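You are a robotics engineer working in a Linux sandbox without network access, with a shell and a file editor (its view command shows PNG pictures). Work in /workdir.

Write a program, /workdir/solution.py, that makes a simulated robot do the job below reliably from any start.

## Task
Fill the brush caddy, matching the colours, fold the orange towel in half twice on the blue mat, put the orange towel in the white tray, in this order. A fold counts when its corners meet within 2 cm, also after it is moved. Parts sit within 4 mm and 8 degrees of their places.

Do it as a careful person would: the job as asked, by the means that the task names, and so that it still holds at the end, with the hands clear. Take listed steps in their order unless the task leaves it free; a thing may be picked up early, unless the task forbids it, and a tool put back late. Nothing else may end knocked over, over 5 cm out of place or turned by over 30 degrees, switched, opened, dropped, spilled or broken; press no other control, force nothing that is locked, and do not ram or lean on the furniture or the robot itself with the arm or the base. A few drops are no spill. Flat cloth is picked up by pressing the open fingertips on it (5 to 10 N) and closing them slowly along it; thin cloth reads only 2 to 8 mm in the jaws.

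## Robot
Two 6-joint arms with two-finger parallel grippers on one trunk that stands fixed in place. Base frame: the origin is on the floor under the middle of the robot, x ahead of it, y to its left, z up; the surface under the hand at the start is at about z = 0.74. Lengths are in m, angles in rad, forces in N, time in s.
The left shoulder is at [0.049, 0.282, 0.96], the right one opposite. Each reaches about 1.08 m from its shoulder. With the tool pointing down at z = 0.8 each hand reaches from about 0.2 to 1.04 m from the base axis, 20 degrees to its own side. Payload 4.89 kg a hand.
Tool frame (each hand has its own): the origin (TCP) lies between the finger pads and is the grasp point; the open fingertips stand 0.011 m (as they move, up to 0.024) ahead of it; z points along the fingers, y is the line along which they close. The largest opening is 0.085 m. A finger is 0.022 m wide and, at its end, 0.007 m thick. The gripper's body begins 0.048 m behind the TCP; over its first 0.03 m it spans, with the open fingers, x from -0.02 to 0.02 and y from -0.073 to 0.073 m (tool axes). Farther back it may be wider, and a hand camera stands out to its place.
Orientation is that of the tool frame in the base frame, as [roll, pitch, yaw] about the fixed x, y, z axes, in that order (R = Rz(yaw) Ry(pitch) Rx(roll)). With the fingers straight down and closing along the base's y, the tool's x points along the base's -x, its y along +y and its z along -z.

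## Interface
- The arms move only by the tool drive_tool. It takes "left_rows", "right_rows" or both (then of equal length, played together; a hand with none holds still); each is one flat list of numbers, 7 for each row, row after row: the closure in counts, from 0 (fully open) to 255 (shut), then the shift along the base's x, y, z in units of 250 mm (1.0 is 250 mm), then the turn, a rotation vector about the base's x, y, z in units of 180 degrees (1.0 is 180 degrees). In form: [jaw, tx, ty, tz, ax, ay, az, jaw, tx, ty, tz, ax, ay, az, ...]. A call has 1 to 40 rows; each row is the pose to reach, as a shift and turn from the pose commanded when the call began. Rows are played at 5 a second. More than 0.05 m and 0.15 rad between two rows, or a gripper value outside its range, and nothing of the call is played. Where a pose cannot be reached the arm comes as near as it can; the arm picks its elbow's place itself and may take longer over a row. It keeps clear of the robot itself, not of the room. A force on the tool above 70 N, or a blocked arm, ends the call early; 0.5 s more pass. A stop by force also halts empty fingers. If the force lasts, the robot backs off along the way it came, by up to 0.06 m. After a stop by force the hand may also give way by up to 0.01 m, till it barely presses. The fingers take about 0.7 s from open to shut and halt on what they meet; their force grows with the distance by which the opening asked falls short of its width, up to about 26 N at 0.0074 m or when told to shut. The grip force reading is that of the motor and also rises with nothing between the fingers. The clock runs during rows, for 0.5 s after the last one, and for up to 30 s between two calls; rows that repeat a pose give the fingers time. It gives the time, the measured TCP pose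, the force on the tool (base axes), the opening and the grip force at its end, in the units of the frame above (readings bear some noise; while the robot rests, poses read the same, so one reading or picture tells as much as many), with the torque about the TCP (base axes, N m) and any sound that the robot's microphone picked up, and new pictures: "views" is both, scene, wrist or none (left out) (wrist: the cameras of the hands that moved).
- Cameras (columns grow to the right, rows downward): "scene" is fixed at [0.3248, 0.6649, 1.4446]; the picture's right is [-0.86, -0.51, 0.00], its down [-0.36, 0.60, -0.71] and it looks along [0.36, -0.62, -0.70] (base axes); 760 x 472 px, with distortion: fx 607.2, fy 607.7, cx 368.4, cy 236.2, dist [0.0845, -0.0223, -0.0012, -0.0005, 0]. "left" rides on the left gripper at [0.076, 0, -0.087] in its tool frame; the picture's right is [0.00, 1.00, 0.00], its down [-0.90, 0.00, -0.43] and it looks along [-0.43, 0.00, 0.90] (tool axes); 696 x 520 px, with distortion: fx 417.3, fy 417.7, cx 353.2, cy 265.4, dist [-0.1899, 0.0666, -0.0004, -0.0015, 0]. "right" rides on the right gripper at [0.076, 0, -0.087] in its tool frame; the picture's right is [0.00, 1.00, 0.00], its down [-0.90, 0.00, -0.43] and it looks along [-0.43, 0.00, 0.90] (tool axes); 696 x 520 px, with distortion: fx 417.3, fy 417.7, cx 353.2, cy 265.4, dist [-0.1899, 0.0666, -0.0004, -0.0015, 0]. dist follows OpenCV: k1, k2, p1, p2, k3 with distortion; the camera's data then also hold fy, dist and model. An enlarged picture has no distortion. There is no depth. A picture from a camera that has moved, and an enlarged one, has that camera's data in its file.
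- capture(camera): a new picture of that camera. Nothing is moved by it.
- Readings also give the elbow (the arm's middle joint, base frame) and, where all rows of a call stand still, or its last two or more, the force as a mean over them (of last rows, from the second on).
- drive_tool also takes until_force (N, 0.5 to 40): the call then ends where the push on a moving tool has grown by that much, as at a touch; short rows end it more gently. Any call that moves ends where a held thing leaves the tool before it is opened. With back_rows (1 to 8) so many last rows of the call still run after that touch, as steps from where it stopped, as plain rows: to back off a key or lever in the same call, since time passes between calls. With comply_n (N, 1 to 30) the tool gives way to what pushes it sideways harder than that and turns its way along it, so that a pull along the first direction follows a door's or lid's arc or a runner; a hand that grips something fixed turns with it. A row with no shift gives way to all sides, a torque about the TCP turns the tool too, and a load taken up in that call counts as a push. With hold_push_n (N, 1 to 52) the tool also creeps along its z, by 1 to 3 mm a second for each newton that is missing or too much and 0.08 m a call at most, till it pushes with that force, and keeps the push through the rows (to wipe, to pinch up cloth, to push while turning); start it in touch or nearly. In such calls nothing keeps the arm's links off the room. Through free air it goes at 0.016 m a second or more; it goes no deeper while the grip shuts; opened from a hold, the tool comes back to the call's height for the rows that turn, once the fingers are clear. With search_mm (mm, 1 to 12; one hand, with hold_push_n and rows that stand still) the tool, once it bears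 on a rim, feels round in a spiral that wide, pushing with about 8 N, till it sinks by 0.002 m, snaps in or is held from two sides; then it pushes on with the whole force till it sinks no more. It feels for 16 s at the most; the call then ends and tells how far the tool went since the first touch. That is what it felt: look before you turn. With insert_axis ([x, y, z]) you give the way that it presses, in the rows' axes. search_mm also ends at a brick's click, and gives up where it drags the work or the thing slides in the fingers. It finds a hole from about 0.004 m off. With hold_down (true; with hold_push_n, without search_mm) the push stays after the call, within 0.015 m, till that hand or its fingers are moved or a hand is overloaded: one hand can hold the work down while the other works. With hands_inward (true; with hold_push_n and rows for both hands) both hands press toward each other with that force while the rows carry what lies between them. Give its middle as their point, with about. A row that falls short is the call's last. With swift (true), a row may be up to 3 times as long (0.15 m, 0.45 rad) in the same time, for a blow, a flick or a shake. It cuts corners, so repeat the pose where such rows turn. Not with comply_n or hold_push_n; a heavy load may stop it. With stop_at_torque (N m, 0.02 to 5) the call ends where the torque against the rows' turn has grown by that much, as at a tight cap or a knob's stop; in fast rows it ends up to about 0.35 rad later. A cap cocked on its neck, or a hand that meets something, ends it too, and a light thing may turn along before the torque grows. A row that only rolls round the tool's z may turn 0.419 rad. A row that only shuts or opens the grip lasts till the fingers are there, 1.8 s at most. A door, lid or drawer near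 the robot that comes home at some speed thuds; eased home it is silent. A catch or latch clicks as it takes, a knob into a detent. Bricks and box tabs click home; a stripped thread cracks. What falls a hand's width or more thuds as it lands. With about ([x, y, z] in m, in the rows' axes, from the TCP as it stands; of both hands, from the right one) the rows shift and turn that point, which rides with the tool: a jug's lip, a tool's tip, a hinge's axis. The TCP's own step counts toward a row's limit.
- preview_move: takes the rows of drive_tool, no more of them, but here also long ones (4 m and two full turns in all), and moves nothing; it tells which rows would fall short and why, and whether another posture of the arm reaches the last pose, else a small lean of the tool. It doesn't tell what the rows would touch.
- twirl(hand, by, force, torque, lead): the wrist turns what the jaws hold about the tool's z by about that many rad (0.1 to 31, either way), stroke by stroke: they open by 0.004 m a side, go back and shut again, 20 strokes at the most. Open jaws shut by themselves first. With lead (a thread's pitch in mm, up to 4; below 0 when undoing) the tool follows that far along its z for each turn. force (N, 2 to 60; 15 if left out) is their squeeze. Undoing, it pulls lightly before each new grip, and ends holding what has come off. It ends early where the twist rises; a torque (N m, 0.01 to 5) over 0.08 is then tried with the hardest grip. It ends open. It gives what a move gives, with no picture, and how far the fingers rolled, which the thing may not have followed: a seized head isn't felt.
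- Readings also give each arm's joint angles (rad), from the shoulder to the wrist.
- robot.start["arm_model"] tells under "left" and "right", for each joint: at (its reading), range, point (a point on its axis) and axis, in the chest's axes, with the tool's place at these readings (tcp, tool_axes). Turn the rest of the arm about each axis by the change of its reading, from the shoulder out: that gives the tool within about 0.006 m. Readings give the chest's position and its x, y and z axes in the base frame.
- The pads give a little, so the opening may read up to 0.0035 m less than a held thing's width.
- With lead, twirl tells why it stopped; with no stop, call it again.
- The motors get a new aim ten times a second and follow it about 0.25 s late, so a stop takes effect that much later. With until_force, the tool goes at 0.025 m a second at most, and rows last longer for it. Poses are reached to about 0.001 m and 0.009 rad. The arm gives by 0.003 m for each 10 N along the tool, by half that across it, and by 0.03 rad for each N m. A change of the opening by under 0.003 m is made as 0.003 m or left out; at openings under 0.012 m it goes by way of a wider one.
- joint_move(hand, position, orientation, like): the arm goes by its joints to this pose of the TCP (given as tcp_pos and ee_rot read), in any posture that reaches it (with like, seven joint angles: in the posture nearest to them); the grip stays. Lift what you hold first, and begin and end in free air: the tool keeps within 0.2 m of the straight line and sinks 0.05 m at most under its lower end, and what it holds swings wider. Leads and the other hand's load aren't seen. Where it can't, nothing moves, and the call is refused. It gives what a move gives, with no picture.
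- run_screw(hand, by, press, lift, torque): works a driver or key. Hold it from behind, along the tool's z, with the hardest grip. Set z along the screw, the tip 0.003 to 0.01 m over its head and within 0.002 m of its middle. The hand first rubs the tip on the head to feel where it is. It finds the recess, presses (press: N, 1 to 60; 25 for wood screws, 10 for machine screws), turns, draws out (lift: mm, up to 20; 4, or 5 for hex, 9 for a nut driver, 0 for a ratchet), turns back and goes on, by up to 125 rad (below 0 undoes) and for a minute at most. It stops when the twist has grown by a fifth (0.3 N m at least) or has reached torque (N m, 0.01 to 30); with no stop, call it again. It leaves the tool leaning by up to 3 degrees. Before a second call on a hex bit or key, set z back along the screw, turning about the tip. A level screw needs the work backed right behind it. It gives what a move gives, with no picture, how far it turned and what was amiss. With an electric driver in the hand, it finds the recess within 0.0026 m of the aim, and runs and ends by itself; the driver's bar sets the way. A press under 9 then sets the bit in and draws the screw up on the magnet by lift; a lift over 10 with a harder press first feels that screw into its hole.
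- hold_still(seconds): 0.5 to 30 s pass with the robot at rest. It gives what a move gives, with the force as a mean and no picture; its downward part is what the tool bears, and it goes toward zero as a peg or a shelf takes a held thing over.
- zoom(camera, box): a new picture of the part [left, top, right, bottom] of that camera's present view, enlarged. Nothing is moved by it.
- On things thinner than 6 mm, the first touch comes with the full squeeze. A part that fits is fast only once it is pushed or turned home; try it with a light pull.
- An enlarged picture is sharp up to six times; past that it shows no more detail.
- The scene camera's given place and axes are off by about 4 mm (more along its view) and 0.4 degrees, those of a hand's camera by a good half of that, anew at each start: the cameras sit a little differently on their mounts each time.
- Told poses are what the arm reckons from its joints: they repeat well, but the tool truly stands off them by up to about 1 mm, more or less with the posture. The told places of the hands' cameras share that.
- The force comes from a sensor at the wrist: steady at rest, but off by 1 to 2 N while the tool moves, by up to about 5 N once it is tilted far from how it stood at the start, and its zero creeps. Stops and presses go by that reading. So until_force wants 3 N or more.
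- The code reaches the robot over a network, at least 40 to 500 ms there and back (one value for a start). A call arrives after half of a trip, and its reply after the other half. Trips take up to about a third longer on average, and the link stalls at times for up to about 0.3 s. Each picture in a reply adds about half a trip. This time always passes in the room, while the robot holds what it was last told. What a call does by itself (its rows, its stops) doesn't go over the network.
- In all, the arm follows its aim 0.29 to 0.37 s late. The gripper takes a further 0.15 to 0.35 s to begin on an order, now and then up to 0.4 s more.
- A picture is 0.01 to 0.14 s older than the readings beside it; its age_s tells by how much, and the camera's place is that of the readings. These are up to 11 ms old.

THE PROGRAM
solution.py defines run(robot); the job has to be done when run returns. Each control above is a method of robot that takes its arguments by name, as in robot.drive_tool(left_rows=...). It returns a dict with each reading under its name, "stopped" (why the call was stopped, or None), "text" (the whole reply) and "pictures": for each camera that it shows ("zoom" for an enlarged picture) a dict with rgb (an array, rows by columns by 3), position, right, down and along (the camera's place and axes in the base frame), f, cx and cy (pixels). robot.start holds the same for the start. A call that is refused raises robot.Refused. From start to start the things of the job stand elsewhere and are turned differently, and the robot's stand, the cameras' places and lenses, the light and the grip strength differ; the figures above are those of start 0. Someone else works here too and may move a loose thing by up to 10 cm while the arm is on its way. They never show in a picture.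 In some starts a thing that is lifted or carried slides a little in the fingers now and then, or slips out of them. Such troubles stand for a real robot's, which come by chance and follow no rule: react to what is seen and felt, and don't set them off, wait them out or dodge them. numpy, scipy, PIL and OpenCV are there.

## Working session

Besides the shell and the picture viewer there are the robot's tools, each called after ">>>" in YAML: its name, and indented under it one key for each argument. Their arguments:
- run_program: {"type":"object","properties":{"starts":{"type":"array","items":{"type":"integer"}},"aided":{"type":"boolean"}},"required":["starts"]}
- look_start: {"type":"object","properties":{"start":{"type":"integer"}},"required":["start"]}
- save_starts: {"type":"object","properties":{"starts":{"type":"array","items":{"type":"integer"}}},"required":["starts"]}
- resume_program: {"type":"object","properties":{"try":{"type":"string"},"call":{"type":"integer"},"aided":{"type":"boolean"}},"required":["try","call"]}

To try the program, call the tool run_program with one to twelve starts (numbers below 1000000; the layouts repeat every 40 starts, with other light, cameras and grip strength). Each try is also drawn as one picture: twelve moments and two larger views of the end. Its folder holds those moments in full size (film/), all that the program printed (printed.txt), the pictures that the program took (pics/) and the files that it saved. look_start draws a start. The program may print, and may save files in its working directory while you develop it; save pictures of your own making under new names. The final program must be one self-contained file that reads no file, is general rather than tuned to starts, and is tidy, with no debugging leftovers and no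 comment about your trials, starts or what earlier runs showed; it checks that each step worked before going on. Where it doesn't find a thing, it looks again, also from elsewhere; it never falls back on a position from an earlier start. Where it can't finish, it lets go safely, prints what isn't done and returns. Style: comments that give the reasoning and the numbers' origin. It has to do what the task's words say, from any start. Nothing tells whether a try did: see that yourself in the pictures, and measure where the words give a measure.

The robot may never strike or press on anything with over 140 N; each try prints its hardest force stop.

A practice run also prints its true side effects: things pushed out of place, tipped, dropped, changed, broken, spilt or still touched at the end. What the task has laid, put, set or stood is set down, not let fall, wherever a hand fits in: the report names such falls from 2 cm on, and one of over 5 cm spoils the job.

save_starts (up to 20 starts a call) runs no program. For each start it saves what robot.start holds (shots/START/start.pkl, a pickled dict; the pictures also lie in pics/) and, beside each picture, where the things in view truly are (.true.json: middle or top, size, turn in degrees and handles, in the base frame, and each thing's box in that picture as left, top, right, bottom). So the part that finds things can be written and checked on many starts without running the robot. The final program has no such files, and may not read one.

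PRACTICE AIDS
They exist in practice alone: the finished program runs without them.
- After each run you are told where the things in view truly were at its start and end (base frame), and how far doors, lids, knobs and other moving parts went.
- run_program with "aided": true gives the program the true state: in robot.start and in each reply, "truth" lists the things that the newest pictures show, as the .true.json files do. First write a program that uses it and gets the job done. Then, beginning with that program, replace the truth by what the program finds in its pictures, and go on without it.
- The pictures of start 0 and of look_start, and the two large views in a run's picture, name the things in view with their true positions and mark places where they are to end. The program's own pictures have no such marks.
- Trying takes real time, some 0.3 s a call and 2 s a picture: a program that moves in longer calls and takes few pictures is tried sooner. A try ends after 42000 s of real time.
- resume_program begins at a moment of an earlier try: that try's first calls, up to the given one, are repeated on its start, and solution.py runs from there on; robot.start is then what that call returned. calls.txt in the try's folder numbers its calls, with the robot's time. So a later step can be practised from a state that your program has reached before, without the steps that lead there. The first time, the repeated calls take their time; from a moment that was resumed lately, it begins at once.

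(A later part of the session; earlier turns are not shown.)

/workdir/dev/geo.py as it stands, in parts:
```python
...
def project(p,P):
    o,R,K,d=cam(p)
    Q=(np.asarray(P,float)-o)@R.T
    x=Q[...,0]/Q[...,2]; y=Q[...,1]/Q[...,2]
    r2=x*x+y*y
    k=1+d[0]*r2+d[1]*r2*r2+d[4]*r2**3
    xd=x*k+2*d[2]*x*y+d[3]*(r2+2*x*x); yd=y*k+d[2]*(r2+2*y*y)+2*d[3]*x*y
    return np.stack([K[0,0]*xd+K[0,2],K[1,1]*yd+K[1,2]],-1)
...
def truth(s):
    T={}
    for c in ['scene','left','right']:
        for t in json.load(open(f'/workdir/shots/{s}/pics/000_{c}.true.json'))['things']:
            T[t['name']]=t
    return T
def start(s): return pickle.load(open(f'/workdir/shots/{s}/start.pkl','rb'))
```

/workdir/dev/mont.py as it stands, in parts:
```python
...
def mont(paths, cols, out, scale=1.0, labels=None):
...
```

>>> run_program:
  starts: [0,11,18,21]
  aided: true

```text
start 0: the program ran to its end; ended at 12 s after 5 calls; force stops 0; side effects: none; picture: runs/016_start0/film.png
truly, at the start (base frame, m): brush caddy middle [0.693, 0.152, 0.758], turned 3.0 degrees; red dauber brush middle [0.499, 0.161, 0.784], turned 125.0 degrees; green dauber brush middle [0.873, 0.312, 0.784], turned -97.0 degrees; yellow dauber brush middle [0.555, 0.241, 0.784], turned -149.0 degrees; black dauber brush middle [0.947, 0.185, 0.784], turned 174.0 degrees; teal bottle middle [0.586, 0.385, 0.79], turned -17.0 degrees; purple bottle middle [0.56, 0.183, 0.79], turned -91.0 degrees; orange towel middle [0.736, -0.112, 0.759], its own corners [[0.68, -0.013, 0.743], [0.654, -0.122, 0.743], [0.731, -0.257, 0.743], [0.727, -0.036, 0.777]], 31% lying open; blue mat top [0.695, -0.08, 0.74], turned 90.0 degrees; tray top [0.655, -0.43, 0.744], turned -90.0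 degrees; white tray middle [0.655, -0.43, 0.755], turned -90.0 degrees
truly, at the end (base frame, m): brush caddy middle [0.693, 0.152, 0.758], turned 3.0 degrees; red dauber brush middle [0.499, 0.161, 0.784], turned 125.0 degrees; green dauber brush middle [0.873, 0.312, 0.784], turned -97.0 degrees; yellow dauber brush middle [0.555, 0.241, 0.784], turned -149.0 degrees; black dauber brush middle [0.947, 0.185, 0.784], turned 174.0 degrees; teal bottle middle [0.586, 0.385, 0.79], turned -17.0 degrees; purple bottle middle [0.56, 0.183, 0.79], turned -91.0 degrees; orange towel middle [0.736, -0.112, 0.759], its own corners [[0.68, -0.013, 0.743], [0.654, -0.122, 0.743], [0.731, -0.257, 0.743], [0.727, -0.036, 0.777]], 31% lying open; blue mat top [0.695, -0.08, 0.74], turned 90.0 degrees; tray top [0.655, -0.43, 0.744], turned -90.0 degrees; white tray middle [0.655, -0.43, 0.755], turned -90.0 degrees
A              t=1.5 real=2 
      left [0.555  0.1397 1.1203] F [0.4 0.2 0.2] w 0.0851 g 0.0
      right [ 0.575  -0.3003  1.0999] F [0.1 0.7 0.1] w 0.0851 g 0.0
B              t=4.0 real=4 
      left [0.6649 0.36   1.1193] F [ 0.7  0.2 -0.5] w 0.0851 g 0.0
      right [ 0.6098 -0.11    0.9598] F [ 0.6 -0.2  0.5] w 0.0851 g 0.1
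C              t=6.5 real=7 
      left [0.6731 0.1518 0.9202] F [ 0.2 -0.5  0.1] w 0.0851 g 0.0
      right [ 0.6099 -0.1101  0.9597] F [ 0.5 -0.1  0.1] w 0.0851 g 0.1
D0             t=8.9 real=9 
      left [0.9397 0.1853 0.8912] F [ 0.3  0.2 -0.1] w 0.0608 g 0.0
      right [ 0.6099 -0.1098  0.9598] F [0.3 0.3 0.5] w 0.0851 g 0.0
D1             t=12.0 real=11 
      left [0.5853 0.3845 0.8895] F [ 0.1 -0.3 -0.1] w 0.0608 g 0.0
      right [ 0.6097 -0.1098  0.9599] F [0.4 0.3 0.3] w 0.0851 g 0.0

start 11: the program ran to its end; ended at 13 s after 5 calls; force stops 0; side effects: none; picture: runs/016_start11/film.png
truly, at the start (base frame, m): brush caddy middle [0.644, -0.057, 0.758], turned -92.0 degrees; red dauber brush middle [0.762, -0.047, 0.784], turned -76.0 degrees; green dauber brush middle [0.549, -0.017, 0.784], turned 162.0 degrees; yellow dauber brush middle [0.483, -0.036, 0.784], turned 123.0 degrees; black dauber brush middle [0.425, 0.015, 0.784], turned -81.0 degrees; teal bottle middle [0.48, -0.108, 0.79], turned 13.0 degrees; purple bottle middle [0.411, -0.113, 0.79], turned 130.0 degrees; orange towel middle [0.657, -0.364, 0.761], its own corners [[0.581, -0.29, 0.743], [0.593, -0.407, 0.743], [0.685, -0.491, 0.744], [0.615, -0.305, 0.784]], 27% lying open; blue mat top [0.595, -0.38, 0.74], turned 90.0 degrees; tray top [0.555, -0.73, 0.744], turned -90.0 degrees; white tray middle [0.555, -0.73, 0.755], turned -90.0 degrees
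truly, at the end (base frame, m): brush caddy middle [0.644, -0.057, 0.758], turned -92.0 degrees; red dauber brush middle [0.762, -0.047, 0.784], turned -76.0 degrees; green dauber brush middle [0.549, -0.017, 0.784], turned 162.0 degrees; yellow dauber brush middle [0.483, -0.036, 0.784], turned 123.0 degrees; black dauber brush middle [0.425, 0.015, 0.784], turned -81.0 degrees; teal bottle middle [0.48, -0.108, 0.79], turned 13.0 degrees; purple bottle middle [0.411, -0.113, 0.79], turned 130.0 degrees; orange towel middle [0.657, -0.364, 0.761], its own corners [[0.581, -0.29, 0.743], [0.593, -0.407, 0.743], [0.685, -0.491, 0.744], [0.615, -0.305, 0.784]], 27% lying open; blue mat top [0.595, -0.38, 0.74], turned 90.0 degrees; tray top [0.555, -0.73, 0.744], turned -90.0 degrees; white tray middle [0.555, -0.73, 0.755], turned -90.0 degrees
A              t=2.0 real=2 
      left [ 0.4546 -0.1605  1.1201] F [-0.1  0.8 -0.4] w 0.0851 g 0.1
      right [ 0.4743 -0.6002  1.1   ] F [ 0.3 -0.1  0.4] w 0.0851 g 0.2
B              t=4.8 real=5 
      left [0.5653 0.0599 1.1202] F [-0.5  0.   0. ] w 0.0851 g 0.0
      right [ 0.5098 -0.4097  0.9602] F [ 0.1 -0.5  0.2] w 0.0851 g 0.0
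C              t=7.3 real=7 
      left [ 0.6244 -0.0566  0.9201] F [-0.5  0.1 -0.3] w 0.0851 g 0.0
      right [ 0.5101 -0.4101  0.9599] F [ 0.4 -0.8  0.4] w 0.0851 g 0.0
D0             t=9.6 real=9 
      left [0.4248 0.0149 0.8893] F [0.4 0.6 0.2] w 0.0604 g 0.0
      right [ 0.5102 -0.4098  0.9599] F [0.  0.4 0.3] w 0.0851 g 0.1
D1             t=12.5 real=11 
      left [ 0.4798 -0.1076  0.8898] F [-0.3  1.3 -0.1] w 0.0604 g 0.1
      right [ 0.5101 -0.4099  0.96  ] F [-0.1  0.9  0.5] w 0.0851 g 0.0

start 18: the program ran to its end; ended at 14 s after 5 calls; force stops 0; side effects: none; picture: runs/016_start18/film.png
truly, at the start (base frame, m): brush caddy middle [0.551, 0.066, 0.758], turned -11.0 degrees; red dauber brush middle [0.253, 0.104, 0.784], turned -151.0 degrees; green dauber brush middle [0.349, -0.036, 0.784], turned 87.0 degrees; yellow dauber brush middle [0.509, -0.052, 0.784], turned 176.0 degrees; black dauber brush middle [0.273, 0.017, 0.784], turned 76.0 degrees; teal bottle middle [0.288, -0.065, 0.79], turned 22.0 degrees; purple bottle middle [0.392, 0.109, 0.79], turned 157.0 degrees; orange towel middle [0.511, -0.35, 0.761], its own corners [[0.439, -0.264, 0.743], [0.442, -0.385, 0.743], [0.545, -0.486, 0.743], [0.47, -0.297, 0.789]], 27% lying open; blue mat top [0.445, -0.33, 0.74], turned 90.0 degrees; tray top [0.405, -0.68, 0.744], turned -90.0 degrees; white tray middle [0.405, -0.68, 0.755], turned -90.0 degrees
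truly, at the end (base frame, m): brush caddy middle [0.551, 0.066, 0.758], turned -11.0 degrees; red dauber brush middle [0.253, 0.104, 0.784], turned -151.0 degrees; green dauber brush middle [0.349, -0.036, 0.784], turned 87.0 degrees; yellow dauber brush middle [0.509, -0.052, 0.784], turned 176.0 degrees; black dauber brush middle [0.273, 0.017, 0.784], turned 76.0 degrees; teal bottle middle [0.288, -0.065, 0.79], turned 22.0 degrees; purple bottle middle [0.392, 0.109, 0.79], turned 157.0 degrees; orange towel middle [0.511, -0.35, 0.761], its own corners [[0.439, -0.264, 0.743], [0.442, -0.385, 0.743], [0.545, -0.486, 0.743], [0.47, -0.297, 0.789]], 27% lying open; blue mat top [0.445, -0.33, 0.74], turned 90.0 degrees; tray top [0.405, -0.68, 0.744], turned -90.0 degrees; white tray middle [0.405, -0.68, 0.755], turned -90.0 degrees
A              t=2.3 real=2 
      left [ 0.3048 -0.11    1.1197] F [-0.5  0.7  0.1] w 0.0853 g 0.0
      right [ 0.325  -0.5502  1.0998] F [ 0.2  0.2 -0.8] w 0.0853 g 0.0
B              t=5.3 real=5 
      left [0.4151 0.1103 1.12  ] F [-0.7  0.7  0.4] w 0.0853 g 0.1
      right [ 0.3594 -0.3594  0.9598] F [-0.4  0.6 -0.7] w 0.0853 g 0.1
C              t=8.1 real=7 
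      left [0.5309 0.0651 0.9197] F [0.  0.  0.2] w 0.0853 g 0.0
      right [ 0.3594 -0.3602  0.9599] F [-0.1  0.5 -0.8] w 0.0853 g 0.1
D0             t=10.8 real=10 
      left [0.2735 0.0173 0.8906] F [-0.4  0.1 -0.5] w 0.0605 g 0.0
      right [ 0.3595 -0.36    0.9598] F [-0.2  0.5 -0.7] w 0.0853 g 0.0
D1             t=13.9 real=12 
      left [ 0.2875 -0.0649  0.89  ] F [-0.1  0.3  0.2] w 0.0605 g 0.0
      right [ 0.3595 -0.36    0.9599] F [-0.3  0.8 -0.8] w 0.0853 g 0.0

start 21: the program ran to its end; ended at 12 s after 5 calls; force stops 0; side effects: none; picture: runs/016_start21/film.png
truly, at the start (base frame, m): brush caddy middle [0.779, 0.148, 0.758], turned 103.0 degrees; red dauber brush middle [0.706, 0.307, 0.784], turned -38.0 degrees; green dauber brush middle [0.575, 0.182, 0.784], turned 166.0 degrees; yellow dauber brush middle [0.718, 0.404, 0.784], turned -123.0 degrees; black dauber brush middle [0.581, 0.421, 0.784], turned 110.0 degrees; teal bottle middle [0.837, 0.325, 0.79], turned -163.0 degrees; purple bottle middle [0.652, 0.151, 0.79], turned 22.0 degrees; orange towel middle [0.832, -0.15, 0.76], its own corners [[0.763, -0.07, 0.743], [0.765, -0.19, 0.743], [0.846, -0.282, 0.743], [0.805, -0.067, 0.774]], 28% lying open; blue mat top [0.795, -0.08, 0.74], turned 90.0 degrees; tray top [0.755, -0.43, 0.744], turned -90.0 degrees; white tray middle [0.755, -0.43, 0.755], turned -90.0 degrees
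truly, at the end (base frame, m): brush caddy middle [0.779, 0.148, 0.758], turned 103.0 degrees; red dauber brush middle [0.706, 0.307, 0.784], turned -38.0 degrees; green dauber brush middle [0.575, 0.182, 0.784], turned 166.0 degrees; yellow dauber brush middle [0.718, 0.404, 0.784], turned -123.0 degrees; black dauber brush middle [0.581, 0.421, 0.784], turned 110.0 degrees; teal bottle middle [0.837, 0.325, 0.79], turned -163.0 degrees; purple bottle middle [0.652, 0.151, 0.79], turned 22.0 degrees; orange towel middle [0.832, -0.15, 0.76], its own corners [[0.763, -0.07, 0.743], [0.765, -0.19, 0.743], [0.846, -0.282, 0.743], [0.805, -0.067, 0.774]], 28% lying open; blue mat top [0.795, -0.08, 0.74], turned 90.0 degrees; tray top [0.755, -0.43, 0.744], turned -90.0 degrees; white tray middle [0.755, -0.43, 0.755], turned -90.0 degrees
A              t=2.1 real=2 
      left [0.6546 0.1396 1.12  ] F [-0.2 -0.4 -0.6] w 0.0853 g 0.0
      right [ 0.675  -0.3005  1.0997] F [ 0.2 -0.1 -0.2] w 0.0853 g 0.2
B              t=4.4 real=4 
      left [0.7646 0.3603 1.1204] F [ 0.2 -0.3 -0.8] w 0.0853 g 0.1
      right [ 0.7103 -0.1097  0.96  ] F [0.5 0.3 0.2] w 0.0853 g 0.1
C              t=6.7 real=6 
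      left [0.7595 0.1479 0.92  ] F [ 0.5  0.2 -0.2] w 0.0853 g 0.1
      right [ 0.7102 -0.1101  0.9599] F [ 0.8 -0.1 -0.4] w 0.0853 g 0.0
D0             t=9.0 real=9 
      left [0.5812 0.4214 0.8897] F [ 0.5 -0.1 -1.1] w 0.0601 g 0.1
      right [ 0.7101 -0.1098  0.9599] F [ 0.6 -0.1  0.7] w 0.0853 g 0.1
D1             t=11.5 real=11 
      left [0.8371 0.3244 0.8897] F [-0.6 -0.1 -0.3] w 0.0601 g 0.1
      right [ 0.7102 -0.1102  0.9599] F [0.6 0.2 0.5] w 0.0853 g 0.1
```

```bash
cd /workdir; ls runs
```

```text
003_start1
004_start22
005_start22
006_start22
007_start22
008_start22
009_start22
010_start22
011_start22
012_start22
013_start22
014_start22
015_start22
016_start0
016_start11
016_start18
016_start21
```

```bash
cd /workdir && ls runs/016_start0/pics | grep png | tr '\n' ' '; python3 - <<'EOF'
import sys; sys.path.insert(0,'dev')
from geo import *; from mont import mont
ims=[]
for s in [0,18]:
    d=pickle.load(open(f'runs/016_start{s}/data.pkl','rb'))
    for k,h in [('A','left'),('B','left'),('C','left'),('D0','left'),('D1','left'),('A','right')]:
        ims.append(d[k]['pictures'][h]['rgb'][...,::-1].copy())
mont(ims,3,'view/a.png',.64)
EOF
```

```text
000_left.png 000_right.png 000_scene.png 001_left.png 001_right.png 002_left.png 002_right.png 003_left.png 005_left.png 006_left.png 
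```

View /workdir/view/a.png

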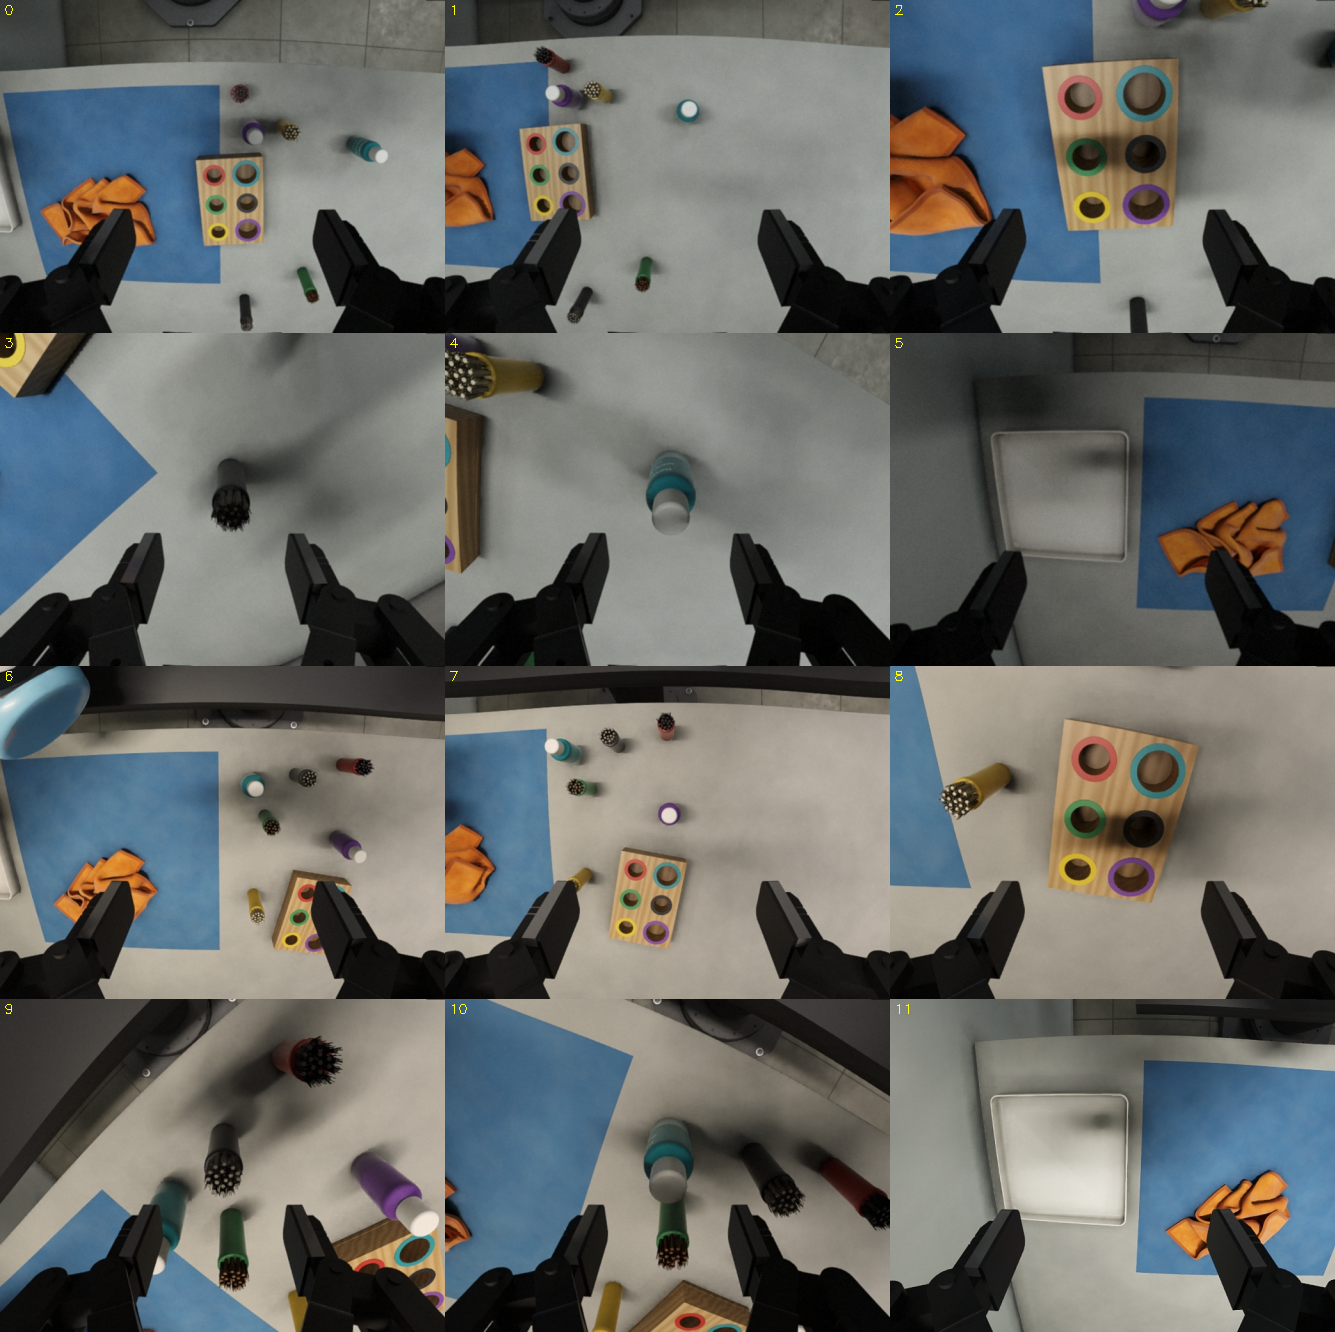

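```bash
cd /workdir && cat > dev/t3.py <<'EOF'
import sys; sys.path.insert(0,'dev')
from geo import *; from mont import mont
def sample(p,P):
    uv=project(p,P).astype(np.float32); return cv2.remap(p['rgb'],uv[...,0],uv[...,1],cv2.INTER_CUBIC)
ims=[]
for s in [0,18]:
    d=pickle.load(open(f'runs/016_start{s}/data.pkl','rb')); c=d['T']['brush caddy']; a=np.radians(c['yaw'])
    V,U=np.meshgrid(np.arange(-.07,.07,.0003),np.arange(-.095,.095,.0003),indexing='ij')
    P=np.stack([c['centre'][0]+U*np.cos(a)-V*np.sin(a),c['centre'][1]+U*np.sin(a)+V*np.cos(a),U*0+.776],-1)
    im=sample(d['C']['pictures']['left'],P)[...,::-1].copy()
    for t in np.arange(-.09,.091,.01):
        x=int((t+.095)/.0003); cv2.line(im,(x,0),(x,12),(0,0,255),1)
    for t in np.arange(-.06,.061,.01):
        x=int((t+.07)/.0003); cv2.line(im,(0,x),(12,x),(0,0,255),1)
    ims.append(im)
top=np.hstack(ims); ims=[]
d=pickle.load(open(f'runs/016_start18/data.pkl','rb'))
for k,n in [('D0','purple bottle'),('D1','black dauber brush'),('C','yellow dauber brush'),('D0','green dauber brush'),('D0','teal bottle'),('A','purple bottle')]:
    p=d[k]['pictures']['left']; c=np.array(d['T'][n]['centre']); v=c[:2]-np.array(p['position'][:2]); v/=np.linalg.norm(v)
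    Z,U=np.meshgrid(np.arange(.14,-.035,-.0003),np.arange(-.0315,.0315,.0003),indexing='ij')
    P=np.stack([c[0]-v[1]*U,c[1]+v[0]*U,.74+Z],-1); im=((sample(p,P)[...,::-1]/255.)**.7*255).astype(np.uint8).copy()
    for t in np.arange(-.03,.031,.01):
        x=int((t+.0315)/.0003); cv2.line(im,(x,0),(x,12),(0,0,255),1)
    for t in np.arange(0,.13,.01):
        x=int((.14-t)/.0003); cv2.line(im,(0,x),(12,x),(0,0,255),1)
    ims.append(im)
b=np.hstack(ims); W=max(b.shape[1],top.shape[1])
cv2.imwrite('view/a.png',np.vstack([np.pad(x,((0,0),(0,W-x.shape[1]),(0,0))) for x in (top,b)]))
EOF
python3 dev/t3.py
```

```text
(no output)
```

View /workdir/view/a.png

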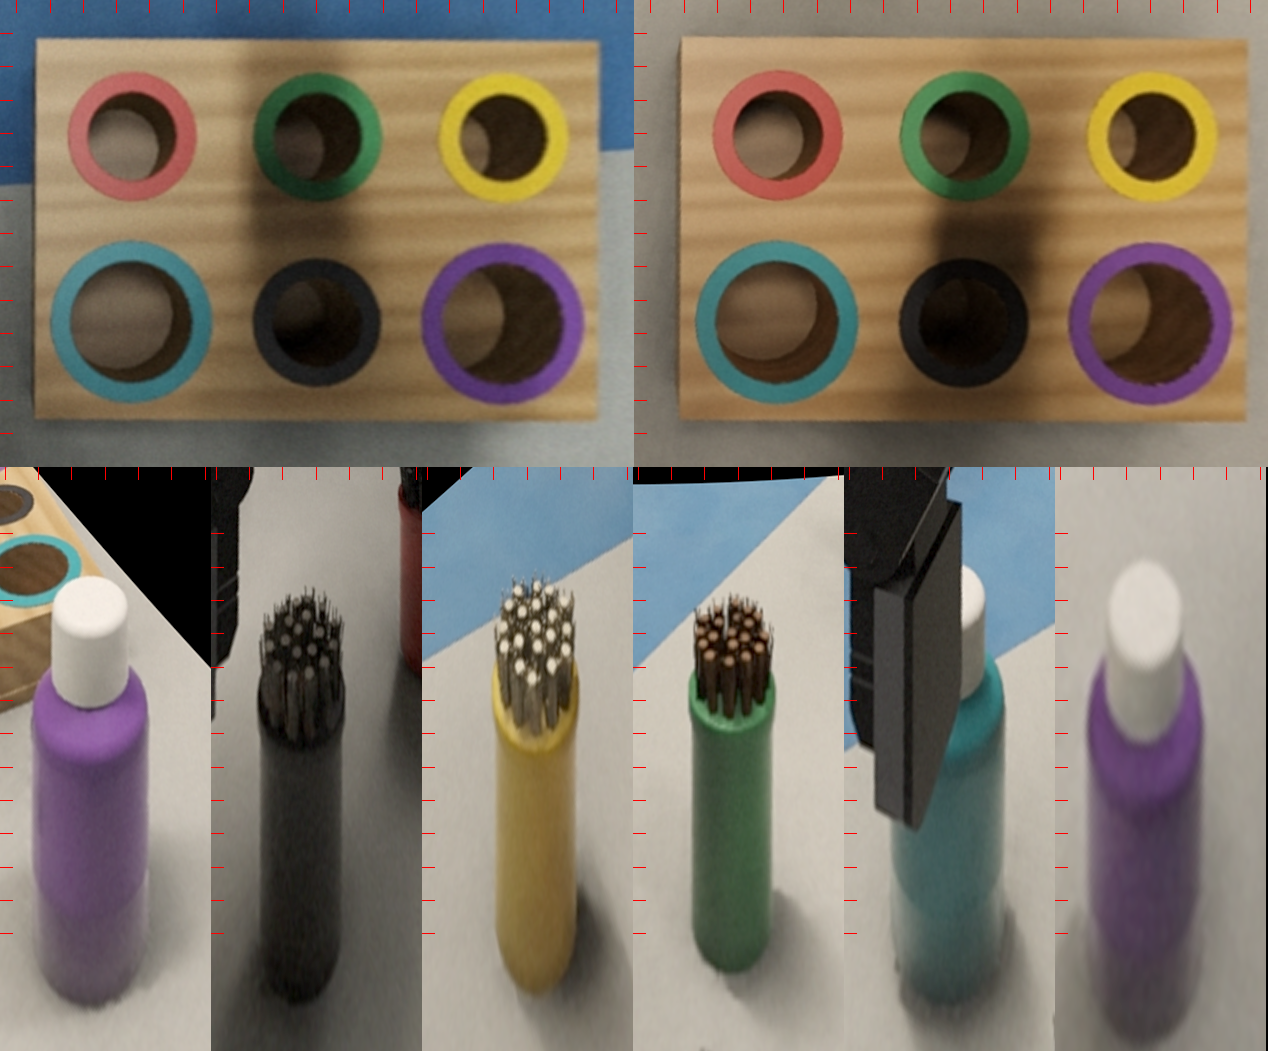

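```bash
cd /workdir && cat > dev/t4.py <<'EOF'
import sys; sys.path.insert(0,'dev')
from geo import *
import collections
def wb(rgb):
    im=rgb.astype(np.float32); px=im[::4,::4].reshape(-1,3)+1
    g=np.ones(3)
    for lim in (.3,.15,.08):
        q=px/g; sat=1-q.min(1)/q.max(1); k=(sat<lim)&(q.max(1)>60)&(px.max(1)<250)
        m=np.median(px[k]/px[k].mean(1,keepdims=True),0); g=m
    lev=np.median(px[k].mean(1))
    return im/g/lev,g,lev
S=collections.defaultdict(list); G=[]
slots={'red':(-.056,-.028,.016),'green':(0,-.028,.016),'yellow':(.056,-.028,.016),'teal':(-.056,.028,.021),'black':(0,.028,.016),'purple':(.056,.028,.021)}
for s in range(40):
    st=start(s); T=truth(s)
    for h in ['left','right']:
        p=st['pictures'][h]; im,g,lev=wb(p['rgb']); G.append([*g,lev])
        im=cv2.GaussianBlur(im,(0,0),.7)
        def add(n,P):
            uv=project(p,P); 
            if uv.min()<3 or uv[:,0].max()>690 or uv[:,1].max()>330: return
            c=np.median(im[uv[:,1].round().astype(int),uv[:,0].round().astype(int)],0)
            S[n].append(cv2.cvtColor(c[None,None].astype(np.float32),cv2.COLOR_RGB2HSV)[0,0])
        c=T['brush caddy']; a=np.radians(c['yaw']); R=np.array([[np.cos(a),-np.sin(a)],[np.sin(a),np.cos(a)]])
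        W=lambda uv:np.c_[uv@R.T+c['centre'][:2],np.full(len(uv),.776)]
        t=np.linspace(0,6.28,24)
        for n,(u,v,r) in slots.items(): add('ring '+n,W(np.c_[u+r*np.cos(t),v+r*np.sin(t)]))
        for u in(-.028,.028): add('wood',W(np.c_[np.full(9,u),np.linspace(-.05,.05,9)]))
        for n,t in T.items():
            if 'brush' in n and 'dauber' in n or 'bottle' in n:
                P=np.array(t['centre']); 
                if np.linalg.norm(P[:2]-p['position'][:2])>.14:
                    add(n,np.c_[np.tile(P[:2],(5,1)),np.linspace(.75,.775,5)])
        m=T['blue mat']['top']
        for dx,dy in[(-.17,-.17),(-.17,0),(-.17,.1)]: add('mat',np.array([[m[0]+dx,m[1]+dy,.74]]))
        oc=np.array(T['orange towel']['own_corners']); ce=np.array(T['orange towel']['centre'])
        for k in (0,2): add('towel',np.array([oc[k]+(ce-oc[k])*f for f in(.2,.25,.3)]))
        tr=T['white tray']['centre'] if 'white tray' in T else None
        if tr: add('tray',np.array([[tr[0]-.05,tr[1]+.05,.744]]))
np.set_printoptions(precision=2,suppress=True,linewidth=200)
print(np.percentile(G,[0,50,100],axis=0))
for n,v in S.items():
    v=np.array(v); 
    if 'red' in n: v[:,0]=(v[:,0]+180)%360-180
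    print('%-22s'%n,len(v),*[np.percentile(v[:,i],[3,50,97]) for i in range(3)])
EOF
python3 dev/t4.py
```

```text
[[  0.94   0.99   0.85  90.  ]
 [  1.02   1.02   0.95 142.33]
 [  1.14   1.04   1.04 183.  ]]
ring red               21 [2.03 4.9  8.06] [0.54 0.7  0.74] [1.01 1.13 1.27]
ring green             19 [ 76.06 130.84 137.5 ] [0.35 0.4  0.46] [0.67 0.91 1.1 ]
ring yellow            17 [44.74 47.28 49.77] [0.53 0.65 0.71] [1.17 1.37 1.53]
ring teal              23 [122.21 185.95 189.36] [0.31 0.5  0.6 ] [0.8  0.95 1.11]
ring black             21 [  1.39  25.71 353.12] [0.05 0.11 0.32] [0.31 0.41 0.82]
ring purple            20 [271.91 277.91 293.84] [0.3  0.42 0.47] [0.83 0.95 1.12]
wood                   33 [31.46 34.22 35.98] [0.36 0.4  0.45] [1.01 1.18 1.33]
teal bottle            18 [181.21 186.3  196.93] [0.32 0.48 0.79] [0.36 0.48 0.59]
mat                    115 [209.9  211.9  215.09] [0.5  0.57 0.61] [0.41 0.98 1.17]
towel                  79 [16.96 23.24 30.91] [0.58 0.77 0.84] [0.67 1.21 1.54]
tray                   34 [ 10.44 241.28 355.57] [0.01 0.02 0.04] [0.66 1.23 1.55]
red dauber brush       17 [-1.19  3.    5.94] [0.37 0.53 0.66] [0.41 0.48 0.54]
yellow dauber brush    20 [41.16 43.03 47.27] [0.59 0.67 0.7 ] [0.51 0.64 0.72]
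green dauber brush     15 [121.14 129.24 134.92] [0.25 0.33 0.41] [0.32 0.37 0.46]
black dauber brush     7 [ 22.31 115.82 259.31] [0.02 0.05 0.33] [0.15 0.2  0.23]
purple bottle          18 [258.26 271.54 276.04] [0.29 0.41 0.57] [0.39 0.46 0.66]
```

```bash
cd /workdir && python3 - <<'EOF'
import sys; sys.path.insert(0,'dev')
from geo import *
L=np.array([.06,.42]); Rr=np.array([.06,-.42]); rows=[]
for s in range(40):
    T=truth(s); m=np.array(T['blue mat']['top'][:2]); c=T['brush caddy']; a=np.radians(c['yaw']); R=np.array([[np.cos(a),-np.sin(a)],[np.sin(a),np.cos(a)]])
    H=np.array([[u,v] for u in(-.056,0,.056) for v in(-.028,.028)])@R.T+c['centre'][:2]
    P=np.array([t['centre'][:2] for n,t in T.items() if 'dauber' in n or 'bottle' in n])
    oc=np.array(T['orange towel']['own_corners'])[:,:2]
    d=lambda X,o:np.linalg.norm(np.atleast_2d(X)-o,axis=1)
    rows.append((s,*m,d(P,L).min(),d(P,L).max(),d(H,L).max(),d(oc[1],L)[0],d(oc[0],L)[0],d(m+[.1,.13],L)[0],d(oc[2],Rr)[0],H[:,0].max()-m[0],H[:,1].min()-m[1]))
print('s xm ym partmin partmax holemax c1L c0L spreadL c2R holex holey')
for r in sorted(rows,key=lambda r:(r[1],r[2])): print('%d '%r[0]+' '.join('%.2f'%x for x in r[1:]))
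print(start(0)['arm_model']['left'])
EOF
```

```text
s xm ym partmin partmax holemax c1L c0L spreadL c2R holex holey
18 0.45 -0.33 0.37 0.65 0.67 0.89 0.78 0.79 0.49 0.17 0.36
5 0.49 -0.08 0.27 0.46 0.65 0.65 0.54 0.65 0.57 0.19 0.27
24 0.49 -0.08 0.25 0.47 0.71 0.72 0.63 0.65 0.51 0.23 0.21
1 0.55 -0.13 0.39 0.53 0.78 0.72 0.63 0.72 0.49 0.22 0.20
11 0.59 -0.38 0.55 0.84 0.81 0.98 0.88 0.92 0.63 0.08 0.27
13 0.59 -0.18 0.39 0.58 0.77 0.81 0.74 0.79 0.63 0.17 0.22
14 0.59 -0.08 0.38 0.55 0.73 0.79 0.70 0.73 0.63 0.13 0.19
25 0.59 -0.08 0.40 0.51 0.68 0.68 0.60 0.73 0.56 0.09 0.21
28 0.59 -0.08 0.39 0.50 0.72 0.81 0.71 0.73 0.66 0.12 0.19
33 0.59 -0.08 0.40 0.56 0.70 0.74 0.70 0.73 0.54 0.12 0.18
2 0.65 -0.13 0.40 0.68 0.91 0.82 0.73 0.80 0.65 0.26 0.18
8 0.65 -0.13 0.45 0.67 0.88 0.85 0.76 0.80 0.63 0.26 0.26
15 0.65 -0.13 0.41 0.68 0.67 0.83 0.75 0.80 0.70 0.07 0.40
29 0.65 -0.13 0.45 0.64 0.84 0.85 0.79 0.80 0.72 0.21 0.24
35 0.65 -0.13 0.40 0.72 0.90 0.85 0.77 0.80 0.68 0.28 0.30
27 0.65 -0.08 0.50 0.64 0.82 0.83 0.74 0.78 0.69 0.18 0.20
30 0.65 -0.08 0.39 0.62 0.84 0.83 0.79 0.78 0.69 0.24 0.25
34 0.65 -0.08 0.43 0.72 0.88 0.76 0.70 0.78 0.62 0.24 0.18
32 0.69 -0.13 0.48 0.71 0.85 0.90 0.83 0.85 0.80 0.19 0.24
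0 0.69 -0.08 0.51 0.92 0.75 0.80 0.76 0.82 0.69 0.06 0.20
3 0.69 -0.08 0.50 0.70 0.85 0.83 0.73 0.82 0.71 0.17 0.17
7 0.69 -0.08 0.45 0.80 0.65 0.83 0.77 0.82 0.73 -0.00 0.37
9 0.69 -0.08 0.51 0.67 0.86 0.83 0.76 0.82 0.73 0.20 0.21
10 0.69 -0.08 0.47 0.66 0.84 0.79 0.71 0.82 0.67 0.14 0.19
12 0.69 -0.08 0.44 0.58 0.79 0.83 0.81 0.82 0.71 0.14 0.28
17 0.69 -0.08 0.47 0.56 0.83 0.83 0.75 0.82 0.68 0.14 0.21
22 0.69 -0.08 0.48 0.73 0.87 0.74 0.69 0.82 0.61 0.20 0.17
23 0.69 -0.08 0.47 0.63 0.88 0.77 0.68 0.82 0.78 0.21 0.18
36 0.69 -0.08 0.49 0.68 0.86 0.81 0.74 0.82 0.78 0.18 0.21
37 0.69 -0.08 0.46 0.62 0.89 0.88 0.80 0.82 0.77 0.22 0.21
39 0.69 -0.08 0.47 0.87 0.68 0.84 0.73 0.82 0.76 0.04 0.37
31 0.74 -0.18 0.55 0.74 0.86 0.96 0.88 0.91 0.74 0.12 0.24
6 0.74 -0.13 0.57 0.83 0.97 0.88 0.78 0.89 0.71 0.24 0.18
20 0.74 -0.13 0.51 0.72 0.89 0.85 0.82 0.89 0.65 0.19 0.29
4 0.74 -0.08 0.52 0.73 0.92 0.91 0.82 0.87 0.84 0.21 0.21
16 0.74 -0.08 0.57 0.69 0.87 0.89 0.85 0.87 0.78 0.12 0.16
26 0.74 -0.08 0.54 0.86 0.83 0.89 0.87 0.87 0.77 0.15 0.38
38 0.80 -0.13 0.59 0.83 0.94 0.94 0.87 0.93 0.80 0.16 0.21
19 0.80 -0.08 0.52 0.77 0.96 0.84 0.82 0.91 0.76 0.21 0.28
21 0.80 -0.08 0.52 0.78 0.82 0.93 0.86 0.91 0.80 0.02 0.17
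{'at': [0.08238, 0.17872, 0.0, 1.53781, 1.71671, 1.57045, 0.08255], 'range': [[-2.96706, 2.96706], [-1.65806, 1.95477], [0.0, 0.0], [0.03491, 2.86234], [-1.15192, 4.76475], [-2.96706, 2.96706], [-3.05433, 3.05433]], 'point': [[0.06, 0.42, 0.0], [0.0486, 0.2825, 0.0], [0.0486, 0.2825, 0.0], [0.1347, 0.4068, 0.4182], [0.5213, 0.3749, 0.3613], [0.5108, 0.2483, 0.3613], [0.6105, 0.2401, 0.2613]], 'axis': [[0.0, 0.0, -1.0], [0.0823, 0.9966, 0.0], [0.0, 0.0, 0.0], [0.0823, 0.9966, 0.0], [-0.0823, -0.9966, 0.0], [0.9966, -0.0823, 0.0002], [-0.0002, 0.0004, 1.0]], 'slides': [False, False, False, False, False, False, False], 'tcp': [0.6105, 0.24, 0.1193], 'tool_axes': [[-1.0, -0.0002, -0.0002], [-0.0002, 1.0, -0.0004], [0.0002, -0.0004, -1.0]]}
```

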